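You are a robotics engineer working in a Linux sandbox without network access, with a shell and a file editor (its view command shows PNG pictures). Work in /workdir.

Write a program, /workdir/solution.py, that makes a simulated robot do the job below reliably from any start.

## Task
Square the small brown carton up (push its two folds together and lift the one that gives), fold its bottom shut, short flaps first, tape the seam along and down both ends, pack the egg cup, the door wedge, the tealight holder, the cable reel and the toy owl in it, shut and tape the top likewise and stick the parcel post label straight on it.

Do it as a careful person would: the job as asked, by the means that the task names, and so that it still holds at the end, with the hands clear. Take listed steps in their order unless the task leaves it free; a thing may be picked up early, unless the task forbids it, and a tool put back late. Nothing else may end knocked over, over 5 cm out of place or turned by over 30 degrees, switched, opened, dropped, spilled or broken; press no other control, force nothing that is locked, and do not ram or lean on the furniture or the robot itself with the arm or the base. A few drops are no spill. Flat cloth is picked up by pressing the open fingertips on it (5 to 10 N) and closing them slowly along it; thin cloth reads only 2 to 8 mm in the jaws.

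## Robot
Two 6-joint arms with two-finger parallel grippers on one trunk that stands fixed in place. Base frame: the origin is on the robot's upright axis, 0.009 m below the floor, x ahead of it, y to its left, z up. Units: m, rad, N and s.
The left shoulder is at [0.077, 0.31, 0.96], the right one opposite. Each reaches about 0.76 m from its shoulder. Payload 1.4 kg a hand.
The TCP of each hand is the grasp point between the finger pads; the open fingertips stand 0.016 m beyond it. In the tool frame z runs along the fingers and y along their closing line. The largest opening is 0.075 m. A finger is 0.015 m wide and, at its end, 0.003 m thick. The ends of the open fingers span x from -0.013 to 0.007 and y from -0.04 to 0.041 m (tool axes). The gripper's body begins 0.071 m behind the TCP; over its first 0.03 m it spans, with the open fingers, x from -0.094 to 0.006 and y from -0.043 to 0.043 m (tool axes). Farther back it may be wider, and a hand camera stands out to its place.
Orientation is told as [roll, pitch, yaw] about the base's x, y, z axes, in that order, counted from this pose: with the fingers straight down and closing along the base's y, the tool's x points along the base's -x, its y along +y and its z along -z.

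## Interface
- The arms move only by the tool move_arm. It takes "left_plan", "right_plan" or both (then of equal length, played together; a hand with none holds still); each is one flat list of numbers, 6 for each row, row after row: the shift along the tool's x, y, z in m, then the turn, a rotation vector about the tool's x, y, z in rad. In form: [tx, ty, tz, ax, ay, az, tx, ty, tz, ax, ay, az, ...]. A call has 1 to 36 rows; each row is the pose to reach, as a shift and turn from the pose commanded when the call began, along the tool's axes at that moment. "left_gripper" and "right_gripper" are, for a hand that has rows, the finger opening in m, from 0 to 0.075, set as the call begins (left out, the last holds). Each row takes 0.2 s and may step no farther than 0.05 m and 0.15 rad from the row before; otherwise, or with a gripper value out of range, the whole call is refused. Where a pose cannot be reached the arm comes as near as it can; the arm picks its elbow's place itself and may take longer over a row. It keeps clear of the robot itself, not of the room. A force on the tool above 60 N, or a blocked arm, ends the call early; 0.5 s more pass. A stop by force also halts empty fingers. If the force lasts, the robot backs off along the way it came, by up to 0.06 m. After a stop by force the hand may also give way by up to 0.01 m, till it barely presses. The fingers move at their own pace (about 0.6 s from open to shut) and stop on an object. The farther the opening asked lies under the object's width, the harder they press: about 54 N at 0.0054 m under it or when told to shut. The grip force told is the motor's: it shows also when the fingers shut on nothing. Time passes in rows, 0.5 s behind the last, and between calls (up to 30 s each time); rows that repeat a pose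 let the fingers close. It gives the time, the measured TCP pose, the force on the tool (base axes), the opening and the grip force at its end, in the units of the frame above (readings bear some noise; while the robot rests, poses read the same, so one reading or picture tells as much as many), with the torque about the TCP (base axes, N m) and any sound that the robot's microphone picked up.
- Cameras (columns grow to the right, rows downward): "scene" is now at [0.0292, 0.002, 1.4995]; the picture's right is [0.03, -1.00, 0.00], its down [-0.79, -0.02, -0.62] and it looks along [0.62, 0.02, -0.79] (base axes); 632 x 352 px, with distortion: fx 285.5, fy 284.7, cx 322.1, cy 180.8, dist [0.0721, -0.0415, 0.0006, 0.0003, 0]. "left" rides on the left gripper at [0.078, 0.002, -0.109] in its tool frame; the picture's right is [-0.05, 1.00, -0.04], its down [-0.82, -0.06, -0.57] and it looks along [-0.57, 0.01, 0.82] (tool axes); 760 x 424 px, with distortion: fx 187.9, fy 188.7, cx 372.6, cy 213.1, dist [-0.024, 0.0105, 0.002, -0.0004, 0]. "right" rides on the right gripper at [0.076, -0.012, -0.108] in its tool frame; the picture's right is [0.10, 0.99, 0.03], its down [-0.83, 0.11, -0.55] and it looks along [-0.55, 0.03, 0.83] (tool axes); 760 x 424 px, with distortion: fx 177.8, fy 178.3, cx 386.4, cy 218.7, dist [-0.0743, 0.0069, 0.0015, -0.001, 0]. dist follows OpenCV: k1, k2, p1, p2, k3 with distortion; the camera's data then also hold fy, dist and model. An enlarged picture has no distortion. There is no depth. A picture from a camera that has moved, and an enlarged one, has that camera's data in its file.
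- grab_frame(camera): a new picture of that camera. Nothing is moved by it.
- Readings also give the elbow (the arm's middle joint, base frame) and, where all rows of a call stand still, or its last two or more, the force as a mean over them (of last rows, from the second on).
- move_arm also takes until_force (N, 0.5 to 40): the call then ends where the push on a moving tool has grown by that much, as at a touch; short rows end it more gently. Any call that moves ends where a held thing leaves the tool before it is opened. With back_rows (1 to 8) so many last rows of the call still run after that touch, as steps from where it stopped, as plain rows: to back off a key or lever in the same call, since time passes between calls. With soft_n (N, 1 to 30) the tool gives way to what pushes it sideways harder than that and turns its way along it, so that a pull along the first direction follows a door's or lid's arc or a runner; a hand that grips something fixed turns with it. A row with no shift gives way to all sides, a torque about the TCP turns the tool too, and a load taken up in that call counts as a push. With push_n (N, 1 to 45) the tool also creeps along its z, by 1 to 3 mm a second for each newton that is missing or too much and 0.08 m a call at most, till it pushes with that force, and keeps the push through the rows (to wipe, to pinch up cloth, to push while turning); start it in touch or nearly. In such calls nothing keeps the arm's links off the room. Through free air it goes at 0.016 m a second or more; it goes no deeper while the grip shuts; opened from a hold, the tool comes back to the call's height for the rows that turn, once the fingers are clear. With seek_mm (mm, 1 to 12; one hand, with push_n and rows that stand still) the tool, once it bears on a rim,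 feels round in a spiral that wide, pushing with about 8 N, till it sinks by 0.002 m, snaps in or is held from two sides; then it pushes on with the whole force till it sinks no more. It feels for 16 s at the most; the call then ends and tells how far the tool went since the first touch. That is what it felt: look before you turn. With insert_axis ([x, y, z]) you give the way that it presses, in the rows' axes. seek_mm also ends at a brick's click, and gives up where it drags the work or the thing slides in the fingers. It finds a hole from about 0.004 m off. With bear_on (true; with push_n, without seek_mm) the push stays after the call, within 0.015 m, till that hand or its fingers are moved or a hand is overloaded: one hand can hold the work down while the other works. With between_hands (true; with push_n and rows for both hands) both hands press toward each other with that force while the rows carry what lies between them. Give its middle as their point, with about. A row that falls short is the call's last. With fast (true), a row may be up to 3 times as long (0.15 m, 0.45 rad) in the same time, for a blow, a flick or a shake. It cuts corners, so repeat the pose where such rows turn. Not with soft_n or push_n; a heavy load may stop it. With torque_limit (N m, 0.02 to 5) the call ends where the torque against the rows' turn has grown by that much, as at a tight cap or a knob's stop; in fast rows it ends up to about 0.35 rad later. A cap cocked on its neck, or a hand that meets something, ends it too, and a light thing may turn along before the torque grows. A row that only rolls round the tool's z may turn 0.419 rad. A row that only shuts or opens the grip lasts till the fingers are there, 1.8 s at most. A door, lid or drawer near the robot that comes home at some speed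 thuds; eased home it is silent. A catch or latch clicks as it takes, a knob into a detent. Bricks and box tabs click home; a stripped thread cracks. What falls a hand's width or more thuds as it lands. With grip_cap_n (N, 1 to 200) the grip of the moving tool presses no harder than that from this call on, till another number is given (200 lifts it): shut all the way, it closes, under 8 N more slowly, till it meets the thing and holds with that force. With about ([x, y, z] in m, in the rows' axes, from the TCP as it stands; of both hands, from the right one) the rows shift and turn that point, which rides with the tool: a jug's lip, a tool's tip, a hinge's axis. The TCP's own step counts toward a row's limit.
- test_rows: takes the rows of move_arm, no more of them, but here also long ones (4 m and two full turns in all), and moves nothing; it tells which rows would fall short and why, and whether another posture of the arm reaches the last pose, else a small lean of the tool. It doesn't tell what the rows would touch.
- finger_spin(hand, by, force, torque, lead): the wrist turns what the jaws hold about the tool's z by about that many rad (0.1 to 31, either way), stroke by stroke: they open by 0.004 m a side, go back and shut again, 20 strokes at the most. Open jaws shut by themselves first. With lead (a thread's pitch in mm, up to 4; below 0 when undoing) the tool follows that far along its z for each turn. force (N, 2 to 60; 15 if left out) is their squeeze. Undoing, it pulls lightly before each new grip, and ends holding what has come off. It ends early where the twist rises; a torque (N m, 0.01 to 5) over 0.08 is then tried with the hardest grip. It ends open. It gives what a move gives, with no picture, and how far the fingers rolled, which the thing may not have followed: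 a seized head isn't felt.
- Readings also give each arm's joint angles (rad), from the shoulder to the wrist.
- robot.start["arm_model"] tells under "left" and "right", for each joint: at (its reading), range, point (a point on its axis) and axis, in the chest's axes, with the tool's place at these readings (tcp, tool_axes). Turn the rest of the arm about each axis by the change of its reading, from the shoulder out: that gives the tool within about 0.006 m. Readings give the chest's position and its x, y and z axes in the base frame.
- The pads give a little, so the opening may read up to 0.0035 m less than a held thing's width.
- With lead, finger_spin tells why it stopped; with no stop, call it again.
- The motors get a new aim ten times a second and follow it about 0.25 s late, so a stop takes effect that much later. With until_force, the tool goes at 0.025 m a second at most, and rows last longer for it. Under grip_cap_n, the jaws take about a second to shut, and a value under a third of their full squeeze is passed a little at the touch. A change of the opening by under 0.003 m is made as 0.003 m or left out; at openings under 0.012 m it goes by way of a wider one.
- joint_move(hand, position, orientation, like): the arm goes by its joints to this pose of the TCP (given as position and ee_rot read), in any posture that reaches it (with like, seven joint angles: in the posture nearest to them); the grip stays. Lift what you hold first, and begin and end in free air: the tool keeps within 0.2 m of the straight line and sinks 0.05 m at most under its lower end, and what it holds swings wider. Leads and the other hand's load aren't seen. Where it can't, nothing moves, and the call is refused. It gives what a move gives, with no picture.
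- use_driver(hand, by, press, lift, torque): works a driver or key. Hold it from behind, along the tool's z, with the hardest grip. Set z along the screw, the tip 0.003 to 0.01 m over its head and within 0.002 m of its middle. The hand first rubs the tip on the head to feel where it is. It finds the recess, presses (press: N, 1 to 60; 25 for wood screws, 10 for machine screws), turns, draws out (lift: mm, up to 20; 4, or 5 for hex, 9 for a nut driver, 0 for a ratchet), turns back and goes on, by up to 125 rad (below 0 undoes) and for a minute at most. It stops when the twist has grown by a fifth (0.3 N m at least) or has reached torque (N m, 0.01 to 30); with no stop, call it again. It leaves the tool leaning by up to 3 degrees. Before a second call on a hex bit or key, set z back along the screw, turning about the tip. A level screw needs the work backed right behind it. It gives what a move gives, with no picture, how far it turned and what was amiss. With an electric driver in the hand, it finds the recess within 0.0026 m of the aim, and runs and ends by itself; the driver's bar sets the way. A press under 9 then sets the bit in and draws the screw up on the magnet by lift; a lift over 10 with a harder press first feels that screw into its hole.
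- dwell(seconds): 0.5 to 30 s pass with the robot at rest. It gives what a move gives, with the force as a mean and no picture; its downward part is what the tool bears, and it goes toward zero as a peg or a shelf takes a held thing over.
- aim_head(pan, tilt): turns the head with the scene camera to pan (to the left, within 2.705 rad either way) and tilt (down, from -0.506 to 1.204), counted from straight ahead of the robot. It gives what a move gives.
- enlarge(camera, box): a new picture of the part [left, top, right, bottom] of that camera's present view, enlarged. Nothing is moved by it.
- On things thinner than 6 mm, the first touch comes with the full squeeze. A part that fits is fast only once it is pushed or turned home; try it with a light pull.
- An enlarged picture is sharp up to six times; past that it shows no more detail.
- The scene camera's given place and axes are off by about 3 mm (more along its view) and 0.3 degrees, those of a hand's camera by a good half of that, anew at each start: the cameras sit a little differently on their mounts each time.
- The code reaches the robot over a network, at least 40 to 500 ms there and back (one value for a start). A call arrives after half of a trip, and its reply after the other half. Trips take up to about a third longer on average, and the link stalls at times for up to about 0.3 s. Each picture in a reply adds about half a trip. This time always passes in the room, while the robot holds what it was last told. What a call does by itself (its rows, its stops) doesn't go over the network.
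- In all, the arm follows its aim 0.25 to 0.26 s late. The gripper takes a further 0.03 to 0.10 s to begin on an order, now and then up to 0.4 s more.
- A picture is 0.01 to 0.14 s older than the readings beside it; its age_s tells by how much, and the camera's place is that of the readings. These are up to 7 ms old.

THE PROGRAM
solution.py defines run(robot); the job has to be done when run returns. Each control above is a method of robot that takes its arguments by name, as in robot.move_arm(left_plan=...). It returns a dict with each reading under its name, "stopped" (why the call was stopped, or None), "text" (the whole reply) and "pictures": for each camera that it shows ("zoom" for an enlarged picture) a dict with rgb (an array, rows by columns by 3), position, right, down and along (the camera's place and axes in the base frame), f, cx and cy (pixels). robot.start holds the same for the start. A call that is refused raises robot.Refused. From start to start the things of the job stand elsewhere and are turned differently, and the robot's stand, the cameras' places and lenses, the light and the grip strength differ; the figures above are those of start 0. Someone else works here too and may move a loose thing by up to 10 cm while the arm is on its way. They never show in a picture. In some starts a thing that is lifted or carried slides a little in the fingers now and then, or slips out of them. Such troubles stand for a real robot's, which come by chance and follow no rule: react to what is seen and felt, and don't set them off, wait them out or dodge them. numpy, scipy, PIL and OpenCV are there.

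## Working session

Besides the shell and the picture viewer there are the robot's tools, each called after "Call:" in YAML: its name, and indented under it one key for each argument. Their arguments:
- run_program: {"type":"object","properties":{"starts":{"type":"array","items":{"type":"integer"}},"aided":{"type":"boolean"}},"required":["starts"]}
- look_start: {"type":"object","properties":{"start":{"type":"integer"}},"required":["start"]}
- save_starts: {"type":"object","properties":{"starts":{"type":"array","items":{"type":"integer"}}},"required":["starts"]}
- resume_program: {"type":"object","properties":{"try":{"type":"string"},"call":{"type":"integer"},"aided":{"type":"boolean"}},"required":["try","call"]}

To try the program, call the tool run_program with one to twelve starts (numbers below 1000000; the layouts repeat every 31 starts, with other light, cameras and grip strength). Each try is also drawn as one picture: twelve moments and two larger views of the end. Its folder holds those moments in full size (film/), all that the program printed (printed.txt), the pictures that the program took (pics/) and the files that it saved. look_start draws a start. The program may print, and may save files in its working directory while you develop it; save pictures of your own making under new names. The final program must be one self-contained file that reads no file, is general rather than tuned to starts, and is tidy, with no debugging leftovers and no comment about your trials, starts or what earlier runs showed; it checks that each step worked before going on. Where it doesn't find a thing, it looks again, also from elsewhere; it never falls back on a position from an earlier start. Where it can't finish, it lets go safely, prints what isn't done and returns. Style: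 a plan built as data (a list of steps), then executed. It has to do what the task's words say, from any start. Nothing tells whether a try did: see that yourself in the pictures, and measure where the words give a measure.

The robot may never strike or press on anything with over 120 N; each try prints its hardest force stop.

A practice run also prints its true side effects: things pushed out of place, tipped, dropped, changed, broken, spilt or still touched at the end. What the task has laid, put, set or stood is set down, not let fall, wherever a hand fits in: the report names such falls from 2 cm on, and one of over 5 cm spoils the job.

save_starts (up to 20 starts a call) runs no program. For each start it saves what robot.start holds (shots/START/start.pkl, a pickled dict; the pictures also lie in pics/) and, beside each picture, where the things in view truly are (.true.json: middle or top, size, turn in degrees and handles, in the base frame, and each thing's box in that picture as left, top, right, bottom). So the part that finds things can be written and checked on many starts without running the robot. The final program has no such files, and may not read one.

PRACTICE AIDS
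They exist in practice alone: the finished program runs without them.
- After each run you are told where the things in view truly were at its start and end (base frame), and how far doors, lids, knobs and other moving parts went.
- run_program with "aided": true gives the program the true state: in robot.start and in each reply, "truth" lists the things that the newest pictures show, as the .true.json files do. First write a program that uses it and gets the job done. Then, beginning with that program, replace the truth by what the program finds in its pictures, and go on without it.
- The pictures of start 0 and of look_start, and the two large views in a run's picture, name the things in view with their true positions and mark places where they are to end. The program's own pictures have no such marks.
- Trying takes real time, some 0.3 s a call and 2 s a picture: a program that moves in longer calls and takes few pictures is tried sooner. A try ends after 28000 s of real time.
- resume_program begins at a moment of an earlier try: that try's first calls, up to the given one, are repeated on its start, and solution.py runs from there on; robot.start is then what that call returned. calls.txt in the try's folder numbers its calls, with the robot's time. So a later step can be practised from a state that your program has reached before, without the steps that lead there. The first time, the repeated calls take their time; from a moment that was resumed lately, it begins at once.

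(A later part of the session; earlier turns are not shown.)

```bash
cd /workdir && cat src/see.py src/calib.py src/touch.py src/handle.py
```

```text
from rig import *  # LOCAL

# ---------------------------------------------------------------- the carton and how it is seen

LEFT_END, RIGHT_END, NEAR, FAR = range(4)


class Carton:
    """The carton about its middle: x along it, z through its open ends. Flaps: [lower, upper][-x, +x, -y, +y]."""
    LENGTH, WIDTH, HEIGHT, FLAP, BOARD = 0.22, 0.15, 0.101, 0.0757, 0.0035

    def __init__(self, pose, corner=2 * DEG, flaps=None):
        self.pose, self.corner = pose, corner
        self.flaps = np.zeros((2, 4)) if flaps is None else np.array(flaps, float)

    def wall(self, side):
        """A wall's middle, with y pointing inward."""
        along = vec(self.LENGTH / 2, 0, 0)
        across = self.WIDTH / 2 * vec(-math.cos(self.corner), math.sin(self.corner), 0)
        middle, span = ((-along, -across), (along, across), (-across, along), (across, -along))[side]
        R = rot(UP, bearing(span))
        return self.pose * Pose(middle - self.BOARD / 2 * R[:, 1], R)

    def panels(self):
        """Each wall, followed by its lower flap and its upper flap."""
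        boxes = []
        for side in range(4):
            wall = self.wall(side)
            span, rim = (self.WIDTH / 2, self.HEIGHT / 2 - self.BOARD) if side < 2 else (self.LENGTH / 2, self.HEIGHT / 2)
            boxes.append(Box(wall, (span, self.BOARD / 2, rim)))
            for end, angle in zip((-1, 1), self.flaps[:, side]):
                flap = wall * Pose(end * rim * UP, rot(AHEAD, -end * angle)) * Pose(end * self.FLAP / 2 * UP)
                boxes.append(Box(flap, (span - 0.003, self.BOARD / 2, self.FLAP / 2)))
        return boxes

    def at(self, pose):
        return Carton(pose, self.corner, self.flaps)

    def folded(self, angles):
        """The same with some upper flaps at other angles, given in degrees for each side."""
        carton = self.at(self.pose)
        for side, angle in angles.items():
            carton.flaps[1, side] = angle * DEG
        return carton

    def resting(self, level):
        lowest = min(box.pose.p[2] - np.abs(box.pose.R[2]) @ box.half for box in self.panels())
        return self.at(self.pose.moved((level - lowest) * UP))

    def renamed(self):
        """The same standing carton, told with z up and x to the robot's right."""
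        R, corner, flaps = self.pose.R, self.corner, self.flaps
        if R[2, 2] < -0.5:
            R, corner, flaps = R * [1, -1, -1], math.pi - corner, flaps[::-1, [0, 1, 3, 2]]
        if R[1, 0] > 0:
            R, flaps = R * [-1, -1, 1], flaps[:, [1, 0, 3, 2]]
        return Carton(Pose(self.pose.p, R), corner, flaps)

    def on_wall(self, side, force, height=0.0, along=0.0):
        """A point on a wall's outside, and a push on it."""
        wall = self.wall(side)
        return wall.at(along, -self.BOARD / 2, height), force * wall.R[:, 1]

    def on_flap(self, side, force, radius=0.058, along=0.0):
        """A point on an upper flap's outside, and a push on it."""
        flap = self.panels()[3 * side + 2].pose
        return flap.at(along, -self.BOARD / 2, radius - self.FLAP / 2), force * flap.R[:, 1]

    def lid(self):
        """The middle of the shut upper end."""
        return Pose(self.pose.p + (self.HEIGHT + self.BOARD) / 2 * UP, rot(UP, bearing(self.pose.R[:, 0])))


def ray_depths(eye, rays, boxes):
    """How far along each ray it meets the first of these boxes."""
    nearest = np.full(len(rays), np.inf)
    for box in boxes:
        start, d = box.pose.local(eye), rays @ box.pose.R + 1e-12
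        a, b = (-box.half - start) / d, (box.half - start) / d
        enter, leave = np.minimum(a, b).max(1), np.maximum(a, b).min(1)
        nearest = np.where((enter < leave) & (enter > 0), np.minimum(nearest, enter), nearest)
    return nearest


def hidden(view, points):
    """Which points the robot's arms hide in this picture."""
    middles, radii = view.arms
    d, m = points - view.pose.p, middles - view.pose.p
    along = unit(d) @ m.T
    return ((norm(m) ** 2 - along ** 2 < (radii + 0.004) ** 2) & (along > 0) & (along < norm(d)[:, None])
            & (norm(m) > radii + 0.04)).any(1)


def sample(image, pixels):
    pixels = np.asarray(pixels, np.float32)
    flat = pixels.reshape(len(pixels), -1, 2)
    values = cv2.remap(image, flat[..., 0], flat[..., 1], cv2.INTER_LINEAR, borderMode=cv2.BORDER_REPLICATE)
    return values.reshape(pixels.shape[:-1] + image.shape[2:])


def table_colour(view, level):
    points = np.array([(x, y, level) for x in np.arange(0.36, 0.9, 0.015) for y in np.arange(-0.65, 0.4, 0.015)])
    points = points[view.shows(points) & ~hidden(view, points)]
    colours = sample(view.rgb, view.project(points)) + 1.0 if len(points) > 20 else view.rgb[::8, ::8].reshape(-1, 3) + 1.0
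    tint = colours[:, 0] / colours[:, 2]
    return np.median(colours[np.abs(tint - np.percentile(tint, 25)) < 0.08], 0)


def warmth(view, level):
    """A picture that is bright on cardboard and about zero on the table and all that is grey."""
    if not hasattr(view, 'warm'):
        grey = table_colour(view, level)
        rgb = cv2.GaussianBlur(view.rgb.astype(np.float32), (0, 0), 0.7)
        view.warm = rgb[..., 0] - np.float32(grey[0] / grey[2]) * rgb[..., 2]
    return view.warm


def outline(view, boxes, spacing=0.008):
    """Points of the boxes' silhouette: each one's box, its place on that box and the outward way in the picture."""
    owners, places, tangents, outward = [], [], [], []
    for k, box in enumerate(boxes):
        eye = box.pose.local(view.pose.p)
        for axis, si, sj in itertools.product((0, 2), (-1, 1), (-1, 1)):
            i, j = (axis + 1) % 3, (axis + 2) % 3
            if (si * eye[i] > box.half[i]) != (sj * eye[j] > box.half[j]):
                n = max(2, int(2 * box.half[axis] / spacing))
                edge = np.zeros((n, 3))
                edge[:, axis], edge[:, i], edge[:, j] = (np.arange(n) * 2 + 1) / n - 1, si, sj
                owners += [k] * n
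                places.append(edge * box.half)
                tangents += [box.pose.R[:, axis]] * n
                outward += [si * box.pose.R[:, i] + sj * box.pose.R[:, j]] * n
    owners, places = np.array(owners), np.vstack(places)
    points = on_boxes(boxes, owners, places)
    pixels = view.project(points)
    normals = unit(view.project(points + 1e-4 * np.array(tangents)) - pixels) @ [[0, 1], [-1, 0]]
    normals *= np.sign(((view.project(points + 1e-4 * np.array(outward)) - pixels) * normals).sum(1))[:, None]
    keep = view.shows(points) & ~hidden(view, points)
    for gap in (0.3, 2, 5):
        keep &= np.isinf(ray_depths(view.pose.p, view.rays(pixels + gap * normals), boxes))
    return owners[keep], places[keep], normals[keep]


def on_boxes(boxes, owners, places):
    R, p = np.array([b.pose.R for b in boxes]), np.array([b.pose.p for b in boxes])
    return np.einsum('nij,nj->ni', R[owners], places) + p[owners]


def match_outline(view, image, boxes, reach):
    """Seeks, within this many pixels of the silhouette, where the picture falls off to the background."""
    owners, places, normals = outline(view, boxes)
    if not len(owners):
        return owners, places, normals, normals, 0
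    pixels = view.project(on_boxes(boxes, owners, places))
    half = int(np.clip(reach / 4, 2, 6))
    steps = np.arange(-int(reach) - half - 1, int(reach) + half + 2)
    profiles = sample(image, pixels[:, None] + steps[:, None] * normals[:, None])
    level = max(np.percentile(profiles[:, :half], 60), 8.0)
    profiles = np.clip(profiles / level, -0.15, 1.4)
    kernel = np.r_[np.ones(half), 0, -np.ones(half)].astype(np.float32) / half
    fall = cv2.filter2D(profiles, -1, kernel[None])[:, half:-half]
    steps = steps[half:-half]
    best = (fall * (1 - 0.4 * (steps / reach) ** 2))[:, 1:-1].argmax(1) + 1
    a, b, c = (fall[np.arange(len(fall)), best + k] for k in (-1, 0, 1))
    shift = steps[best] + np.clip((c - a) / (2 * (b - np.minimum(a, c)) + 1e-6), -0.5, 0.5)
    good = (b > 0.3) & (b >= a) & (b >= c)
    return owners[good], places[good], normals[good], (pixels + shift[:, None] * normals)[good], len(good)


def misfit(view, boxes, match):
    owners, places, normals, pixels, _ = match
    return ((view.project(on_boxes(boxes, owners, places)) - pixels) * normals).sum(1)


def fit_outline(views, level, model, spreads, reaches):
    """Varies model(x), which gives boxes and may set the views' poses, till it fits the pictures' cardboard.

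    Gives x and the share of the silhouette that fits. Reaches are in rad."""
    x = np.zeros(len(spreads))
    for reach in reaches:
        boxes = model(x * spreads)
        matches = [match_outline(v, warmth(v, level), boxes, max(3.0, reach * v.K[0, 0])) for v in views]

        def residuals(x):
            boxes = model(x * spreads)
            return np.concatenate([misfit(v, boxes, m) / v.K[0, 0] for v, m in zip(views, matches)]) / (reach / 6)

        for _ in range(3):
            r = residuals(x)
            J = np.column_stack([(residuals(x + 1e-3 * e) - r) / 1e-3 for e in np.eye(len(x))])
            dx = np.zeros(len(x))
            for _ in range(4):
                w = 0.25 / (1 + (r + J @ dx) ** 2)
                dx = -np.linalg.solve(J.T @ (w[:, None] * J) + np.eye(len(x)), J.T @ (w * r) + x)
            x = x + dx
    return x * spreads, (np.abs(residuals(x)) < 2).sum() / max(1, sum(m[-1] for m in matches))
from see import *  # LOCAL

# ---------------------------------------------------------------- where the hands truly are

PARK = {'left': Pose([0.10, 0.52, 1.0], from_rpy([0, 0, 1.3])), 'right': Pose([0.10, -0.52, 1.0], from_rpy([0, 0, -1.3]))}


def flat_carton(x, y, level, yaw):
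    u = heading(yaw)
    return Carton(Pose([x, y, level + 0.0061], np.column_stack([u, -UP, np.cross(UP, u)])))


def viewing_postures(rig, hand, carton, count):
    """Postures, as unlike as can be, in which the hand's camera sees most of the flat carton's rim from near by."""
    arm, view = rig.arm[hand], View(rig.robot.start['pictures'][hand])
    mount = Pose(rig.robot.start[hand + '_position'], from_rpy(rig.robot.start[hand + '_ee_rot'])).inv() * view.pose
    rim = carton.pose.at([(u, 0, v) for u in np.linspace(-.185, .185, 7) for v in (-.125, .125)] +
                         [(u, 0, v) for u in (-.185, .185) for v in (-.09, -.03, .03, .09)])
    postures = np.random.default_rng(0).uniform([-1.2, -.5, .8, -1.2, -1.2, -1.8], [1.2, 1.1, 2.6, 1.3, 1.2, 1.8], (12000, 6))
    tips = arm.chain(postures)[0] - carton.pose.p
    postures = postures[(norm(tips) < 0.42) & (tips[:, 2] > 0.1)][:2500]
    good = []
    for q in postures[rig.room(hand, postures, ignore=['arm']) > 0.055]:
        view.pose, view.arms = arm.forward(q) * mount, rig.balls(hand, q)
        away = view.pose.p - carton.pose.p
        if norm(away) < 0.5 and unit(away)[2] > 0.55:
            good.append(((view.shows(rim, 15) & ~hidden(view, rim)).mean() - norm(away), q))
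    good = np.array([q for _, q in sorted(good, key=lambda g: -g[0])[:60]])
    if len(good) < count:
        raise Failed('the %s hand finds no place to look at the carton from' % hand)
    picked = [0]
    while len(picked) < count:
        picked.append(norm((good[:, None] - good[picked]) * [2, 2, 2, 1, 1, .7]).min(1).argmax())
    return sorted(good[picked], key=lambda q: q[5])


def fit_arm(hand, views, carton, level):
    """The joint offsets, shift and camera mount with which all these pictures show the carton where it is."""
    arm, boxes = Arm(hand), carton.panels()

    def model(x):
        arm.shift = x[6:9]
        for view in views:
            view.pose = arm.forward(view.q + x[:6]) * Pose(x[9:12], rotv(x[12:])) * view.mount
            view.arms = arm.balls(view.q + x[:6], view.opening)
        return boxes

    spreads = vec(.008, .01, .012, .04, .025, .04, .012, .008, .01, .002, .002, .002, .003, .003, .003)
    return fit_outline(views, level, model, spreads, (0.2, 0.14, 0.08, 0.05, 0.03, 0.02, 0.015))


def calibrate(rig, hand, carton, level):
    views = []
    for q in viewing_postures(rig, hand, carton, 6):
        rig.travel(hand, rig.arm[hand].forward(q))
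        rig.call('dwell', seconds=0.5)
        views.append(rig.look(hand))
        views[-1].q, views[-1].opening = rig.read_joints(hand), rig.width(hand)
    x, share = fit_arm(hand, views, carton, level)
    log('calib', hand, np.round(x[:6] / DEG, 1), np.round(x[6:12] * 1000, 1), share)  # DEV
    if share < 0.6:
        raise Failed('the %s hand does not find the carton where the head saw it' % hand)
    rig.offset[hand], rig.arm[hand].shift, rig.lens[hand] = x[:6], x[6:9], Pose(x[9:12], rotv(x[12:]))
    rig.aim[hand] = Aim(rig.pose(hand))
    rig.travel(hand, PARK[hand])
from see import *  # LOCAL

# ---------------------------------------------------------------- choosing how to hold the hands

TIP = vec(0, 0, 0.011)
TIP_RADIUS = 0.006
UNREACHED = 1000.0


def all_turns(spacing=14 * DEG):
    """Tool axes, evenly spread, with the fingers anywhere from straight down to level."""
    turns = []
    for tilt in np.arange(0.5, 7) * spacing:
        for yaw in np.linspace(-math.pi, math.pi, round(2 * math.pi * math.sin(tilt) / spacing), endpoint=False):
            z = leaning(heading(yaw), tilt)
            turns += [axes(z, rot(z, roll) @ -heading(yaw)) for roll in np.arange(16) * math.pi / 8]
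    return np.array(turns)


TURNS = all_turns()


def shortfall(value, wanted):
    return np.maximum(1 - value / wanted, 0) ** 2


def strain(rig, hand, p, R, opening=0.0, boxes=(), ignore=()):
    """The postures for these poses, and how awkward each is: near the arm's limits, these boxes or anything else.

    The fingertips may touch the boxes."""
    q, slack = rig.arm[hand].solve(p, R)
    cost, kept = np.full(len(q), UNREACHED), slack > 0.02
    if kept.any():
        cost[kept] = 1.5 * shortfall(slack[kept], 0.3) + 2 * shortfall(rig.room(hand, q[kept], opening, ignore), 0.02)
    if kept.any() and boxes:
        middles, radii = rig.balls(hand, q[kept], opening)
        gaps = np.min([box.distance(middles) for box in boxes], 0) - radii
        cost[kept] += shortfall(gaps[:, np.r_[2:9, 11:18]].min(1), 0.008) + 2 * shortfall(gaps[:, 18:].min(1), 0.02)
    return q, cost


def choose(rig, hand, options, poses, opening=0.0, scenes=None, ignore=()):
    """Of options, given with their costs, the one whose poses(*option) suit the arm best; gives its cost too."""
    costs = []
    for k, column in enumerate(zip(*(poses(*option) for option in options))):
        p, R = np.array([pose.p for pose in column]), np.array([pose.R for pose in column])
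        costs.append(strain(rig, hand, p, R, opening, scenes[k] if scenes else (), ignore)[1])
    total = np.max(costs, 0) + 0.3 * np.mean(costs, 0) + list(options.values())
    log('choose', hand, list(options)[total.argmin()], '%.2f' % total.min(), np.round(np.array(costs)[:, total.argmin()], 1))  # DEV
    return list(options)[total.argmin()], total.min()


class Touch:
    """The shut fingertips push on a point, the fingers about along the push unless their direction is given."""

    def __init__(self, point, force, fingers=None):
        self.point, self.force, self.fingers = point, force, fingers

    def choices(self, rig, hand, boxes, ignore, keep=400):
        """The best poses for it, with their postures, balls and costs."""
        p = self.point - TIP_RADIUS * unit(self.force) - TURNS @ TIP
        q, cost = strain(rig, hand, p, TURNS, 0.0, boxes, ignore)
        if self.fingers is None:
            cost += 0.3 * (1 - TURNS[:, :, 2] @ unit(self.force))
        else:
            cost += 10 * (1 - TURNS[:, :, 2] @ self.fingers)
        best = np.argsort(cost)[:keep]
        if cost[best[0]] >= UNREACHED:
            raise Failed('the %s arm cannot reach there' % hand)
        middles, radii = rig.balls(hand, q[best], 0.0)
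        return dict(p=p[best], R=TURNS[best], q=q[best], cost=cost[best], middles=middles, radii=radii)


def cheapest(choices, others):
    """The cheapest smooth way through the stages' choices that stays off the other arm's balls."""
    total, steps = 0, []
    for k, choice in enumerate(choices):
        if k:
            sums = total + 2 * (((choice['q'][:, None] - choices[k - 1]['q']) * [1, .5, .5, 1, 1, .6]) ** 2).sum(-1)
            steps.append(sums.argmin(1))
            total = sums.min(1)
        total = total + choice['cost']
        if others:
            middles, radii = others[k]
            gaps = (norm(choice['middles'][:, :, None] - middles) - radii).min(-1) - choice['radii']
            total = total + 3 * shortfall((gaps + 0.02 * (np.arange(gaps.shape[1]) < 18)).min(1), 0.06)
    picks = [int(total.argmin())]
    for step in steps[::-1]:
        picks.insert(0, step[picks[0]])
    return total.min(), picks


def steer(rig, touches, scenes, ignore=()):
    """An aim for each touch of one hand or both; scenes holds the boxes that are about at each."""
    ignore = ('carton', *ignore) + (('arm',) if len(touches) == 2 else ())
    choices = {h: [t.choices(rig, h, boxes, ignore) for t, boxes in zip(touches[h], scenes)] for h in touches}
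    results = []
    for order in itertools.permutations(touches):
        picks, costs, others = {}, {}, None
        for h in order * len(order):
            costs[h], picks[h] = cheapest(choices[h], others)
            others = [(c['middles'][i], c['radii']) for c, i in zip(choices[h], picks[h])]
        results.append((sum(costs.values()), picks))
    picks = min(results, key=lambda r: r[0])[1]
    log('steer', {h: np.round([c['cost'][i] for c, i in zip(choices[h], picks[h])], 1) for h in touches})  # DEV
    return {h: [Aim(Pose(c['p'][i], c['R'][i]), t.force) for t, c, i in zip(touches[h], choices[h], picks[h])]
            for h in touches}


def eased(aim, gap=0.0):
    """An aim without its force, drawn back by this gap."""
    return aim.moved(-gap * unit(aim.force))


def fingertips(point, z, x):
    """The pose with the ends of the fingers at this point."""
    return Pose(point, axes(z, x)).back(0.016)
from touch import *  # LOCAL

# ---------------------------------------------------------------- moving the standing carton


def park(rig, hands=HANDS):
    for hand in hands:
        if norm(rig.aim[hand].p - PARK[hand].p) > 0.02:
            rig.travel(hand, PARK[hand])


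def bring(rig, goals, openings=None):
    """Takes the hands to these poses, one after the other; a hand that is in the way makes room first."""
    for hand, goal in goals.items():
        opening = openings[hand] if openings else 0.0
        q = rig.arm[hand].inverse([goal])[0]
        first = len(goals) == 2 and hand == next(iter(goals))
        if first and rig.room(hand, q, opening)[0] < min(0.03, rig.room(hand, q, opening, ['arm'])[0]):
            park(rig, [OTHER[hand]])
        rig.travel(hand, goal, opening)


def stroke(rig, ways, step=0.012):
    """Comes to the first touch of each hand and plays them all."""
    bring(rig, {h: eased(way[0], 0.022) for h, way in ways.items()})
    return rig.move({h: [eased(way[0])] + way for h, way in ways.items()}, step=step, turn=0.09, rest=2)


def let_off(rig, ways, gap=0.025):
    rig.move({h: [eased(way[-1]), eased(way[-1], gap)] for h, way in ways.items()}, step=0.012)


def shove(bench, spot, turn):
    """Slides and turns the carton on the table, between a fingertip on each of two walls."""
    rig, carton = bench.rig, bench.carton
    shift = np.r_[spot[:2] - carton.pose.p[:2], 0]
    shares = np.linspace(0, 1, 2 + int(max(abs(turn) / (18 * DEG), norm(shift) / 0.06)))
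    cartons = [carton.at(carton.pose.turned(UP, s * turn).moved(s * shift)) for s in shares]
    halfway = carton.at(carton.pose.turned(UP, turn / 2))
    left = min(range(4), key=lambda side: halfway.on_wall(side, 1)[1][1])
    touches = {h: [Touch(*c.on_wall(side, 5, 0.025)) for c in cartons] for h, side in zip(HANDS, (left, left ^ 1))}
    ways = steer(rig, touches, [c.panels() for c in cartons])
    stroke(rig, ways)
    state(bench, 'shoved')  # DEV
    let_off(rig, ways)
    bench.expect(cartons[-1])
    bench.find_carton()


def set_carton(bench, spot, yaw, slack=0.015):
    """Brings the carton to this spot and turn by the shorter way."""
    for _ in range(4):
        pose = bench.carton.pose
        turn = wrap(yaw - bearing(pose.R[:, 0]), math.pi)
        if norm(spot[:2] - pose.p[:2]) < slack and abs(turn) < 7 * slack:
            return
        shove(bench, spot, turn)
        slack *= 1.3
    raise Failed('the carton does not stay where it is put')


def half_turn(bench):
    """Turns the carton end for end, its right end passing on the robot's side."""
    for yaw in (-135 * DEG, -45 * DEG):
        shove(bench, bench.spot, wrap(yaw - bearing(bench.carton.pose.R[:, 0]) + 70 * DEG, math.pi) - 70 * DEG)
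    set_carton(bench, bench.spot, -90 * DEG)


def lay_over(bench, spot):
    """Lifts the standing carton by a fingertip on each end wall, near the robot's side, so that its weight lays it over."""
    rig, carton = bench.rig, bench.carton
    axis, pivot = heading(bearing(carton.pose.R[:, 0])), vec(0, -0.052, -0.003)
    poses = []
    for share, angle, rise in ((0, 0, 0), (0.2, 12, 0.035), (0.5, 45, 0.07), (0.8, 80, 0.08), (0.9, 90, 0.04), (1, 90, 0.004)):
        turned = carton.pose.turned(axis, -angle * DEG, carton.pose.at(pivot))
        poses.append(turned.moved(np.r_[share * (spot[:2] - carton.pose.at(pivot)[:2]), rise]))
    touches = {hand: [Touch(pose.at(pivot - side * (Carton.LENGTH / 2 + Carton.BOARD) * AHEAD), 8.5 * side * axis)
                      for pose in poses] for hand, side in zip(HANDS, (1, -1))}
    ways = steer(rig, touches, [carton.at(pose).panels() for pose in poses])
    stroke(rig, {h: w[:1] for h, w in ways.items()})
    for k in range(1, 6):
        rig.move({h: ways[h][k] for h in HANDS}, step=0.008, turn=0.08, rest=1)
        peek(bench, (k, [np.round((rig.pose(h).p - rig.aim[h].p) * 1000) for h in HANDS]), 0.5)  # DEV
    let_off(rig, ways)
    bench.expect(carton.at(poses[-1]).resting(bench.level))
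    bench.find_carton()


def stand_up(bench, spot):
    """Pinches the lying carton's upper flap on the robot's side and raises that end till the carton stands."""
    rig, carton = bench.rig, bench.carton
    axis = heading(bearing(carton.pose.R[:, 0]))
    ahead = np.cross(UP, axis)
    pinch = carton.pose.local(carton.pose.p - 0.108 * ahead + (Carton.WIDTH + Carton.BOARD) / 2 * UP)

    def raised(angle, lift=0.0):
        shift = min(1, angle / 55) * np.r_[spot[:2] - carton.pose.p[:2], 0] - 0.06 * math.sin(2 * angle * DEG) * ahead
        return carton.at(carton.pose.turned(axis, -angle * DEG).moved(shift)).resting(bench.level + lift)

    stages = {angle: raised(angle, 0.012 * (0 < angle < 90)).pose for angle in (0, 12, 25, 45, 60, 65, 70, 80, 90)}

    def poses(first, last, slant, side):
        def pinching(angle, pitch):
            along = rot(axis, -pitch * DEG) @ ahead
            return Pose(stages[angle].at(pinch), axes(math.cos(slant * DEG) * along + math.sin(slant * DEG) * axis, side * axis))

        start, end = pinching(0, first), pinching(90, last)
        return [start.moved(-0.05 * ahead), start, pinching(first, first), pinching(45, 45), pinching(last, last),
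                pinching(last, last).moved(-0.012 * UP), end, end.moved(0.05 * UP)]

    options = {(first, last, slant, side): (first + 90 - last) / 100 + abs(slant) / 200 for first in (0, 12, 25)
               for last in (60, 65, 70, 80) for slant in range(-50, 51, 10) for side in (1, -1) if slant * side <= 20}
    picks = {h: choose(rig, h, options, poses, 0.04, None, ('carton', 'arm')) for h in HANDS}
    hand = min(picks, key=lambda h: picks[h][1])
    way = poses(*picks[hand][0])
    park(rig, [OTHER[hand]])
    rig.travel(hand, way[0], 0.05)
    rig.move({hand: way[1]}, step=0.015, rest=1)
    rig.grip(hand, 0, 6, grip_cap_n=25)
    rig.move({hand: way[2:6]}, step=0.012, turn=0.08, rest=2)
    peek(bench, rig.width(hand), 0.5)  # DEV
    rig.grip(hand, 0.05)
    rig.move({hand: way[6]}, step=0.008, rest=2)
    rig.move({hand: way[7]}, step=0.015)
    bench.expect(raised(90))
    park(rig)
    bench.find_carton()
```

```bash
cd /workdir && cat src/tape.py src/pack.py src/bench0.py src/dev.py src/fake.py build.py lg zs
```

```text
from handle import *  # LOCAL

# ---------------------------------------------------------------- the tape gun

# The gun's axes: the origin in its handle, x toward its roller and z along its roll's axle.
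ROLLER, ROLLER_RADIUS = vec(0.235, -0.033, 0), 0.0125
GUN_BALLS = np.array([[x, 0, 0, .021] for x in (-.045, -.015, .015, .05)] +
                     [[.129 + .028 * math.cos(a), .0265 + .028 * math.sin(a), 0, .033] for a in np.arange(6) * math.pi / 3] +
                     [[.19, -.015, -.005, .026], [.225, -.025, .012, .02], [.225, -.025, -.012, .02]])
CARRYING = Pose([0.03, 0, -0.006], axes(leaning(AHEAD, 10 * DEG), -AHEAD))
TAPING = Pose([0.03, 0, -0.006], axes(leaning(AHEAD, 5 * DEG), AHEAD))


def gun_boxes(gun):
    return [Box(gun * Pose([.005, 0, 0]), (.066, .013, .018)), Box(gun * Pose([.125, .0265, 0]), (.057, .053, .029)),
            Box(gun * Pose([.21, -.015, 0]), (.04, .032, .029))]


def take_gun(bench, grasp=TAPING):
    rig = bench.rig
    pose = bench.find_gun() * grasp
    rig.travel('right', pose.back(0.08), 0.06)
    rig.move({'right': pose}, step=0.015, rest=1)
    rig.grip('right', 0, 5, grip_cap_n=200)
    if not 0.017 < rig.width('right') < 0.028:
        raise Failed('the tape gun is not in the hand')
    bench.grasp = grasp
    rig.payload['right'] = (5.2, grasp.local([0.1, 0.01, 0]))
    rig.held['right'] = np.c_[grasp.local(GUN_BALLS[:, :3]), GUN_BALLS[:, 3]]
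    del rig.obstacles['gun']
    rig.move({'right': pose.moved(0.06 * UP)}, step=0.015, rest=1)


def lay_gun(bench, place):
    rig = bench.rig
    pose = place * bench.grasp
    rig.travel('right', pose.moved(0.05 * UP))
    rig.move({'right': pose}, step=0.008, rest=1)
    rig.payload['right'], rig.held['right'], bench.grasp = (0.0, np.zeros(3)), None, None
    rig.move({'right': pose}, rest=2)
    rig.grip('right', 0.06)
    rig.move({'right': pose.back(0.08)})
    bench.gun = place
    bench.find_gun()


def lay_strip(bench):
    """The left hand holds the flaps shut while the gun rolls up the right end and along the seam, past its middle."""
    rig, lid = bench.rig, bench.carton.lid()
    way = -lid.R[:, 0]
    wall = -Carton.LENGTH / 2 - Carton.BOARD - ROLLER_RADIUS

    def holding(height, force, turn, tilt):
        toward = rot(UP, turn * DEG) @ -way
        return Aim(fingertips(lid.at(-0.085, 0, height), leaning(toward, tilt * DEG), -toward), -force * UP)

    def rolling(along, height, lean, push=0.0, press=0.0):
        axle = np.cross(UP, way)
        x = rot(axle, lean * DEG) @ -UP
        R = np.column_stack([x, np.cross(axle, x), axle])
        gun = Pose(lid.at(-along, 0, height) - R @ ROLLER, R)
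        return Aim(gun * bench.grasp, push * way - press * UP, bench.grasp.local(ROLLER))

    def roll(*aims):
        rig.move({'right': list(aims)}, step=0.008, turn=0.06, rest=2)
        peek(bench, np.round(lid.local((rig.pose('right') * bench.grasp.inv()).at(ROLLER)), 4))  # DEV

    hold, _ = choose(rig, 'left', {(turn, tilt): abs(turn) / 60 + abs(tilt - 40) / 50 for turn in (0, 10, 20, 30) for tilt in (35, 45, 55, 65)},
                     lambda *o: [holding(0.075, 0, *o), holding(0, 0, *o)], 0.06, None, ('carton', 'arm'))
    rig.travel('left', holding(0.075, 0, *hold), 0.06)
    rig.move({'left': [holding(0.045, 0, *hold), holding(0.03, 10, *hold), holding(0.002, 18, *hold), holding(0.002, 24, *hold)]}
             if bench.carton.flaps[1, NEAR] < 80 * DEG else {'left': [holding(0.002, 0, *hold), holding(0.002, 22, *hold)]}, step=0.01, rest=1)
    bench.expect(bench.carton.folded(dict.fromkeys(range(4), 90)))
    rig.travel('right', rolling(wall - 0.025, -0.06, -25))
    roll(rolling(wall, -0.06, -25), rolling(wall, -0.06, -25, 4))
    roll(rolling(wall, -0.01, -25, 4), rolling(wall + 0.003, 0.005, -25, 2), rolling(wall + 0.01, 0.02, -20), rolling(-0.104, 0.018, -10))
    roll(rolling(-0.104, ROLLER_RADIUS, 0), rolling(-0.104, ROLLER_RADIUS, 0, 0, 7), rolling(0.03, ROLLER_RADIUS, 0, 1, 7))
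    roll(rolling(0.03, 0.03, -5), rolling(0.01, 0.145, -25))
    rig.move({'left': [holding(0.002, 0, *hold), holding(0.05, 0, *hold)]}, step=0.012)
from tape import *  # LOCAL

# ---------------------------------------------------------------- packing

# Where each thing goes on the carton's floor, and the tilt at which the hand fits in with it there.
SLOTS = {'egg cup': (0.005, -0.008, 0), 'door wedge': (0.053, 0.034, 30), 'tealight holder': (-0.056, -0.034, 32),
         'cable reel': (0.058, -0.032, 32), 'toy owl': (-0.04, 0.038, 22)}


def gripping(item, yaw, tilt):
    """The hand on a thing from above, tilted toward its camera's side, which faces this yaw (degrees)."""
    side = heading(yaw * DEG)
    return Pose(item.pose.p + (max(0.022, 2 * item.half[2] - 0.016) - item.half[2]) * UP, axes(leaning(-side, tilt * DEG), side))


def grip_yaws(item):
    """A long thing is taken across its width, a round one from any side."""
    if item.half[0] > 1.5 * item.half[1]:
        return bearing(item.pose.R[:, 0]) / DEG + vec(0, 180)
    return range(0, 360, 15)


def grip_for_packing(bench, name, item):
    """The right hand's best grip on a thing, at the tilt that it is packed with, and its cost."""
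    tilt = SLOTS[name][2]
    others = [box for other, box in bench.items.items() if other != name]
    (yaw,), cost = choose(bench.rig, 'right', {(yaw,): 0 for yaw in grip_yaws(item)},
                          lambda yaw: [gripping(item, yaw, tilt), gripping(item, yaw, tilt).moved(0.07 * UP)],
                          min(0.075, 2 * item.half[1] + 0.026), [others] * 2, ('table', 'order tray', 'arm', *ITEMS))
    return gripping(item, yaw, tilt), cost


def pick(bench, hand, name, pose):
    rig, item = bench.rig, bench.items[name]
    rig.travel(hand, pose.moved(0.06 * UP), min(0.075, 2 * item.half[1] + 0.026))
    rig.move({hand: pose.moved(0.035 * UP)}, step=0.015)
    rig.true_up(hand)
    rig.move({hand: pose}, step=0.012, rest=1)
    rig.grip(hand, 0, 7, grip_cap_n=14)
    log('pick', hand, name, rig.width(hand), 2 * item.half[1], rig.pose(hand).p - pose.p)  # DEV
    if abs(rig.width(hand) - 2 * item.half[1]) > 0.015:
        raise Failed('the %s is not in the hand' % name)
    del rig.obstacles[name]
    ends = item.pose.at(np.outer((-1, 1), (item.half[0] - item.half[1], 0, 0)))
    rig.held[hand] = np.c_[pose.local(ends), np.full(2, item.half[1] + 0.003)]
    rig.move({hand: pose.moved(0.07 * UP)}, step=0.015)


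def release(bench, hand):
    rig = bench.rig
    rig.grip(hand, min(0.075, rig.width(hand) + 0.012))
    rig.held[hand] = None


def pass_over(bench, name):
    """The left hand sets a thing down where the right one reaches it."""
    rig, item = bench.rig, bench.items[name]
    others = [box for other, box in bench.items.items() if other != name]
    spot = np.r_[bench.relay, bench.level + item.half[2]]

    def poses(yaw, tilt, turn):
        moved = Box(Pose(spot), item.half)
        return [gripping(item, yaw, tilt), gripping(item, yaw, tilt).moved(0.07 * UP),
                gripping(moved, turn, tilt).moved(0.06 * UP), gripping(moved, turn, tilt)]

    turns = {turn: grip_for_packing(bench, name, Box(Pose(spot, rot(UP, turn * DEG)), item.half))[1] for turn in range(120, 196, 15)}
    options = {(yaw, tilt, turn): abs(tilt - 20) / 100 + cost
               for yaw in grip_yaws(item) for tilt in range(10, 61, 10) for turn, cost in turns.items()}
    (yaw, tilt, turn), _ = choose(rig, 'left', options, poses, min(0.075, 2 * item.half[1] + 0.026),
                                  [others] * 4, ('table', 'order tray', 'arm', *ITEMS))
    way = poses(yaw, tilt, turn)
    pick(bench, 'left', name, way[0])
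    rig.travel('left', way[2])
    rig.move({'left': way[3].moved(-0.004 * UP)}, step=0.01, rest=1)
    release(bench, 'left')
    rig.move({'left': way[2]}, step=0.015)
    rig.obstacles[name] = [Box(Pose(spot, rot(UP, (turn - yaw) * DEG) @ item.pose.R), item.half)]
    park(rig, ['left'])


def way_in(bench, pose, opening):
    """Poses that lead down to this one in the carton, keeping the hand off its flaps as far as there is room."""
    rig, carton = bench.rig, bench.carton
    middles, radii = rig.balls('right', rig.arm['right'].inverse([pose])[0][0], opening)
    local, inner = carton.pose.local(middles), vec(Carton.LENGTH, Carton.WIDTH) / 2
    way = []
    for lift, margins in ((0.2, (.03, .03)), (0.16, (.03, .03)), (0.125, (.02, .03)), (0.09, (.02, .02)), (0.06, (.02, .01))):
        low = local[:, 2] - radii + min(lift, 0.16) < Carton.HEIGHT / 2 + Carton.FLAP + 0.02
        least = margins - inner - (local[low, :2] - radii[low, None]).min(0)
        most = inner - margins - (local[low, :2] + radii[low, None]).max(0)
        shift = np.where(least < most, np.clip(0, least, most), (least + most) / 2)
        way.append(pose.moved(carton.pose.R @ np.r_[shift, lift]))
    log('way in', np.round([carton.pose.local(w.p) for w in way], 3).tolist())  # DEV
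    return way + [pose.moved(0.045 * UP), pose.moved(-0.003 * UP)]


def pack(bench, name):
    rig = bench.rig
    x, y, tilt = SLOTS[name]

    pose, cost = grip_for_packing(bench, name, bench.find_item(name))
    if cost > 0.6:
        pass_over(bench, name)
        pose, cost = grip_for_packing(bench, name, bench.find_item(name))
    item, carton = bench.items[name], bench.find_carton()
    pick(bench, 'right', name, pose)
    slot = Box(Pose(np.r_[carton.pose.at(x, y, 0)[:2], bench.level + 0.008 + item.half[2]]), item.half)
    along = carton.pose.R[:, 0]
    way = way_in(bench, gripping(slot, bearing(-x * along) / DEG, tilt).turned(along, 4.5 * y), rig.width('right'))
    rig.travel('right', way[0])
    for w in way[1:]:  # DEV
        rig.move({'right': w}, step=0.012, rest=1); state(bench, np.round((rig.pose('right').p - w.p) * 1000))  # DEV
    peek(bench)  # DEV
    release(bench, 'right')
    rig.move({'right': way[::-1]}, step=0.015)
    bench.packed.append(name)
    del bench.items[name]
    rig.look('right'); log(name, carton.pose.local(rig.T[name]['centre']), rig.T[name]['tilt'])  # DEV
    park(rig, ['right'])
from touch import *  # LOCAL
# stand-in for the perception, from the truth (development only)
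ITEMS = ('egg cup', 'door wedge', 'tealight holder', 'cable reel', 'toy owl')
def tbox(t,extra=0): return Box(Pose(vec(*t['centre'])+[0,0,extra/2],rot(UP,t['yaw']*DEG)),vec(*t['size'])/2+[0,0,extra/2])
class Bench:
    def view_of(self, P, half=0.42):
        g=self.rig; v=zoom_at(g,'scene',P,g.wide.K[0,0]*half,g.wide); v.pose=v.pose.moved(getattr(g,'bias',0)); return v
    def expect(self, carton):
        self.carton = carton.renamed(); self.rig.obstacles['carton'] = carton.panels()
    def find_carton(self):
        C=self.carton; g=self.rig; v=self.view_of(C.pose.p)
        def make(x): return Carton(Pose(C.pose.p+vec(x[0],x[1],0),rotv([x[4],x[5],x[2]])@C.pose.R),C.corner+x[3],C.flaps+x[6:].reshape(2,4)).resting(self.level)
        x,s=fit_outline([v],self.level,lambda x:make(x).panels(),np.r_[.02,.02,.15,.15,.01,.01,np.where(np.abs(C.flaps.ravel()-math.pi/2)<.1,.001,.1)],(0.07,0.04,0.02,0.01,0.005))
        self.expect(make(x)); c=self.carton
        log('carton',c.pose.p,'yaw %.1f corner %.1f'%(bearing(c.pose.R[:,0])/DEG,c.corner/DEG),np.round(c.flaps/DEG).ravel(),'%.2f'%s,'off',np.round(x[:2]*1000),'%.1f |'%(x[2]/DEG),g.T['carton']['yaw'],angles(g))
        return c
    def find_gun(self):
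        self.rig.obstacles['gun']=gun_boxes(self.gun); return self.gun
    def find_item(self, name):
        self.view_of(vec(.47,0,self.level),.35); g=self.rig
        for n in ITEMS:
            if n not in self.packed: self.items[n]=tbox(g.T[n]); g.obstacles[n]=[self.items[n]]
        return self.items[name]
    def find_label(self):
        t=self.rig.T['parcel post label']; self.label=Pose(t['centre'],rot(UP,(t['yaw']+90)*DEG)); return self.label
def state(b,tag=''):
    g=b.rig; c=g.T['carton']; log('>>',tag,angles(g),c['centre'],c['yaw'],c['tilt'],*[np.round(g.force(h),1) for h in HANDS])
def peek(b,tag='',half=0.42): b.view_of(b.carton.pose.p,half); state(b,tag)
def again(robot,run,n):
    b=restore(run,n); b.rig.robot=robot; return b
# ---- development aids (not part of the final program) ----
import pickle, json, time, glob, os
np.set_printoptions(precision=4, suppress=True, linewidth=170)
Pose.__repr__ = lambda s: '[%.4f %.4f %.4f | %.1f %.1f %.1f]' % (*s.p, *np.degrees(to_rpy(s.R)))
_LOG = open('log.txt', 'w')
_STD = ('clock', 'left_', 'right_', 'chest', 'head pan', 'left joints allow', 'right joints allow')
_call0 = Rig.call
def log(*a):
    print(*a, file=_LOG); _LOG.flush()
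def _short(n): return n.replace('small brown carton ', '').replace('small brown ', '')
def _call(self, name, **k):
    if not hasattr(self, 'n'):
        self.n = 0; self.T = {_short(t['name']): dict(t, n=0) for t in self.robot.start.get('truth', [])}
    self.n += 1
    try:
        r = _call0(self, name, **k)
    except Exception as e:
        log('#%d %s REFUSED %s' % (self.n, name, e)); raise
    extra = [l for l in r['text'].split('\n') if not l.startswith(_STD)] if name not in ('enlarge', 'grab_frame') else []
    opts = {a: (round(b, 4) if isinstance(b, float) else b) for a, b in k.items() if not a.endswith('_plan') and a not in ('position', 'orientation', 'like')}
    s = '#%d %s t=%s %s' % (self.n, name, r.get('clock'), opts or '')
    if name not in ('enlarge', 'grab_frame') and 'left_position' in r:
        for h in HANDS:
            if h + '_plan' in k or k.get('hand') == h or name == 'dwell':
                s += '\n     %s %s F%s w%.4f' % (h[0], self.pose(h), r[h + '_wrist_force'], self.width(h))
    if extra: s += '\n     !! ' + ' | '.join(extra)
    log(s)
    for t in r.get('truth', []): self.T[_short(t['name'])] = dict(t, n=self.n)
    rec = {a: b for a, b in r.items() if a != 'pictures'}
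    rec['name'] = name; rec['args'] = k; rec['n'] = self.n
    rec['cams'] = {c: {a: b for a, b in p.items() if a != 'rgb'} for c, p in r.get('pictures', {}).items()}
    rec['offset'] = {h: self.offset[h].copy() for h in HANDS}
    rec['sent'] = {h: (self.sent[h].p, self.sent[h].R) for h in HANDS}
    with open('rec.pkl', 'ab') as f: pickle.dump(rec, f)
    return r
Rig.call = _call
def truth0(robot):
    return {_short(t['name']): dict(t, n=0) for t in robot.start.get('truth', [])}
def zoom_at(g, cam, P, half, v=None):
    v = v or g.look(cam)
    c = v.project(np.asarray(P, float))
    hw = half; hh = half * v.h / v.w
    c = np.clip(c, [hw, hh], [v.w - hw, v.h - hh])
    return g.look(cam, [c[0] - hw, c[1] - hh, c[0] + hw, c[1] + hh])
def angles(g):
    return ' '.join('%s:%s%s' % (''.join(w[0] for w in n.split()), int(t['now']), '' if t['n'] >= g.n - 3 else '?') for n, t in sorted(g.T.items()) if 'now' in t)
def _plain(o):
    if isinstance(o, dict): return {k: _plain(v) for k, v in o.items()}
    if isinstance(o, (list, tuple)): return type(o)(_plain(v) for v in o)
    if type(o).__name__ in globals() and hasattr(o, '__dict__') and not isinstance(o, type):
        return {'__cls__': type(o).__name__, **{k: _plain(v) for k, v in o.__dict__.items() if k != 'robot'}}
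    return o
def _live(o):
    if isinstance(o, dict):
        d = {k: _live(v) for k, v in o.items() if k != '__cls__'}
        if '__cls__' not in o: return d
        x = object.__new__(globals()[o['__cls__']]); x.__dict__.update(d); return x
    if isinstance(o, (list, tuple)): return type(o)(_live(v) for v in o)
    return o
def checkpoint(g, state, tag=''):
    """state: anything; g is stored in it or beside it"""
    pickle.dump(_plain(state), open('ck_%d.pkl' % g.n, 'wb')); log('== CHECKPOINT', g.n, tag)
def restore(run, n):
    d = glob.glob('/workdir/runs/%s*' % run if 'start' not in run else '/workdir/runs/' + run)[0]
    k = max(k for k in (int(f.split('ck_')[1][:-4]) for f in glob.glob(d + '/ck_*')) if k <= n)
    state = _live(pickle.load(open(d + '/ck_%d.pkl' % k, 'rb'))); g = getattr(state, 'rig', state)
    with open(d + '/rec.pkl', 'rb') as f:
        while g.n < n:
            r = pickle.load(f)
            if r['n'] <= k: continue
            g.n = r['n']
            if 'left_position' in r: g.now = r
            for t in r.get('truth', []): g.T[_short(t['name'])] = dict(t, n=g.n)
            for h in HANDS:
                if h + '_plan' in r['args']:
                    w = r['args'][h + '_plan'][-6:]; g.aim[h] = Aim(g.pose(h))
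                    g.sent[h] = g.reading(h) if r['stopped'] or 'out of reach' in r['text'] else Pose(*r['sent'][h]) * Pose(w[:3], rotv(w[3:]))
    return state
"""dry run of solution.py with a kinematic stand-in: python3 src/fake.py run n"""
import sys,os,runpy,pickle,glob,time
sys.path.insert(0,'/workdir/src')
import tools
from tools import *
class Fake:
    class Refused(Exception): pass
    def __init__(s,run,n):
        rs=[r for r in recs(run) if r['n']<=n and 'left_position' in r]; s.now=dict(rs[-1]); s.now['truth']=[]; s.now['text']='clock'; s.now['stopped']=None
        s.start=dict(s.now,pictures=start(6)['pictures']); s.t=0
    def __getattr__(s,name):
        def f(**k):
            if name in('grab_frame','enlarge'): return dict(text='',pictures={'zoom' if name=='enlarge' else k['camera']:s.start['pictures'][k['camera']]})
            s.now=dict(s.now)
            if name=='move_arm':
                rig=sys._getframe(1).f_locals['self']
                for h in HANDS:
                    if h+'_plan' in k:
                        r=k[h+'_plan'][-6:]; p=rig.sent[h]*Pose(r[:3],rotv(r[3:])); q=ARM[h].inverse([p])[0][0]; d=ARM[h].side
                        s.now[h+'_position']=list(p.p); s.now[h+'_ee_rot']=list(to_rpy(p.R)); s.now[h+'_joint angles']=[d*q[0],q[1],0,q[2],q[3],math.pi/2-d*q[4],-d*q[5]]
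                        s.now[h+'_gripper_width']=k.get(h+'_gripper',s.now[h+'_gripper_width']); n=len(k[h+'_plan'])/30
                s.t+=n+.7
            return s.now
        return f
os.makedirs('/workdir/tmp/fake',exist_ok=True); os.chdir('/workdir/tmp/fake')
G=runpy.run_path('/workdir/solution.py'); g=G['run'].__globals__
g['Bench'].find_carton=lambda b,*a,**k: b.carton
def _fi(b,n): b.items[n]=b.rig.obstacles[n][0]; return b.items[n]
g['Bench'].find_item=_fi
_w=g['Rig'].width
g['Rig'].width=lambda r,h: {'take_gun':.022,'pick':.046}.get(sys._getframe(1).f_code.co_name) or _w(r,h)
r=Fake(sys.argv[1],int(sys.argv[2])); t=time.time()
try: G['run'](r)
finally: os.system("grep -v '^#[0-9]* [a-z_]* t=\\|^     [lr] \\|^>>' log.txt | cut -c1-220"); print('sim %.0f s, cpu %.0f s'%(r.t,time.time()-t))
#!/usr/bin/env python3
"""usage: build.py part1 part2 ... -> solution.py (parts from src/ or a path); lines with '# LOCAL' are dropped"""
import sys,os
out=[]
for n in sys.argv[1:]:
    p=n if os.path.exists(n) and n.endswith('.py') else f'src/{n}.py'
    out.append(''.join(l for l in open(p) if '# LOCAL' not in l).strip('\n')+'\n')
open('solution.py','w').write('\n\n'.join(out))
compile(open('solution.py').read(),'solution.py','exec')
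#!/bin/bash
# lg [run] [width] : the log without plain calls (A=1 keeps the flap angles)
d=$(ls -d runs/${1:-}* | tail -1); echo $d; grep -v '^#[0-9]* [a-z_]* t=\|^     [lr] ' $d/log.txt | if [ -z "$A" ]; then sed -E 's/ ?\b[a-z]{2,3}:-?[0-9]+\??//g'; else cat; fi | tr -s ' ' | cut -c1-${2:-200}
#!/usr/bin/env python3
"""zs run cols width [first last]: sheet of the run's pictures (zooms only unless ALL=1)"""
import sys,os; sys.path.insert(0,'/workdir/src')
from tools import *
os.system('rm -f tmp/a.png'); a=sys.argv; run=a[1] if a[1]!='-' else os.path.basename(sorted(glob.glob('runs/*'))[-1])
vs=[v for v in views(run) if (v.zoom or os.environ.get('ALL')) and (len(a)<5 or int(a[4])<=v.n<=int(a[5]))]
w=int(a[3]); ims=[]
for v in vs:
    im=cv2.resize(v.rgb,(w,w*v.h//v.w),interpolation=cv2.INTER_AREA); cv2.putText(im,str(v.n),(2,12),0,.45,(255,255,0)); ims.append(im)
sheet(ims,int(a[2])); print(len(ims))
```

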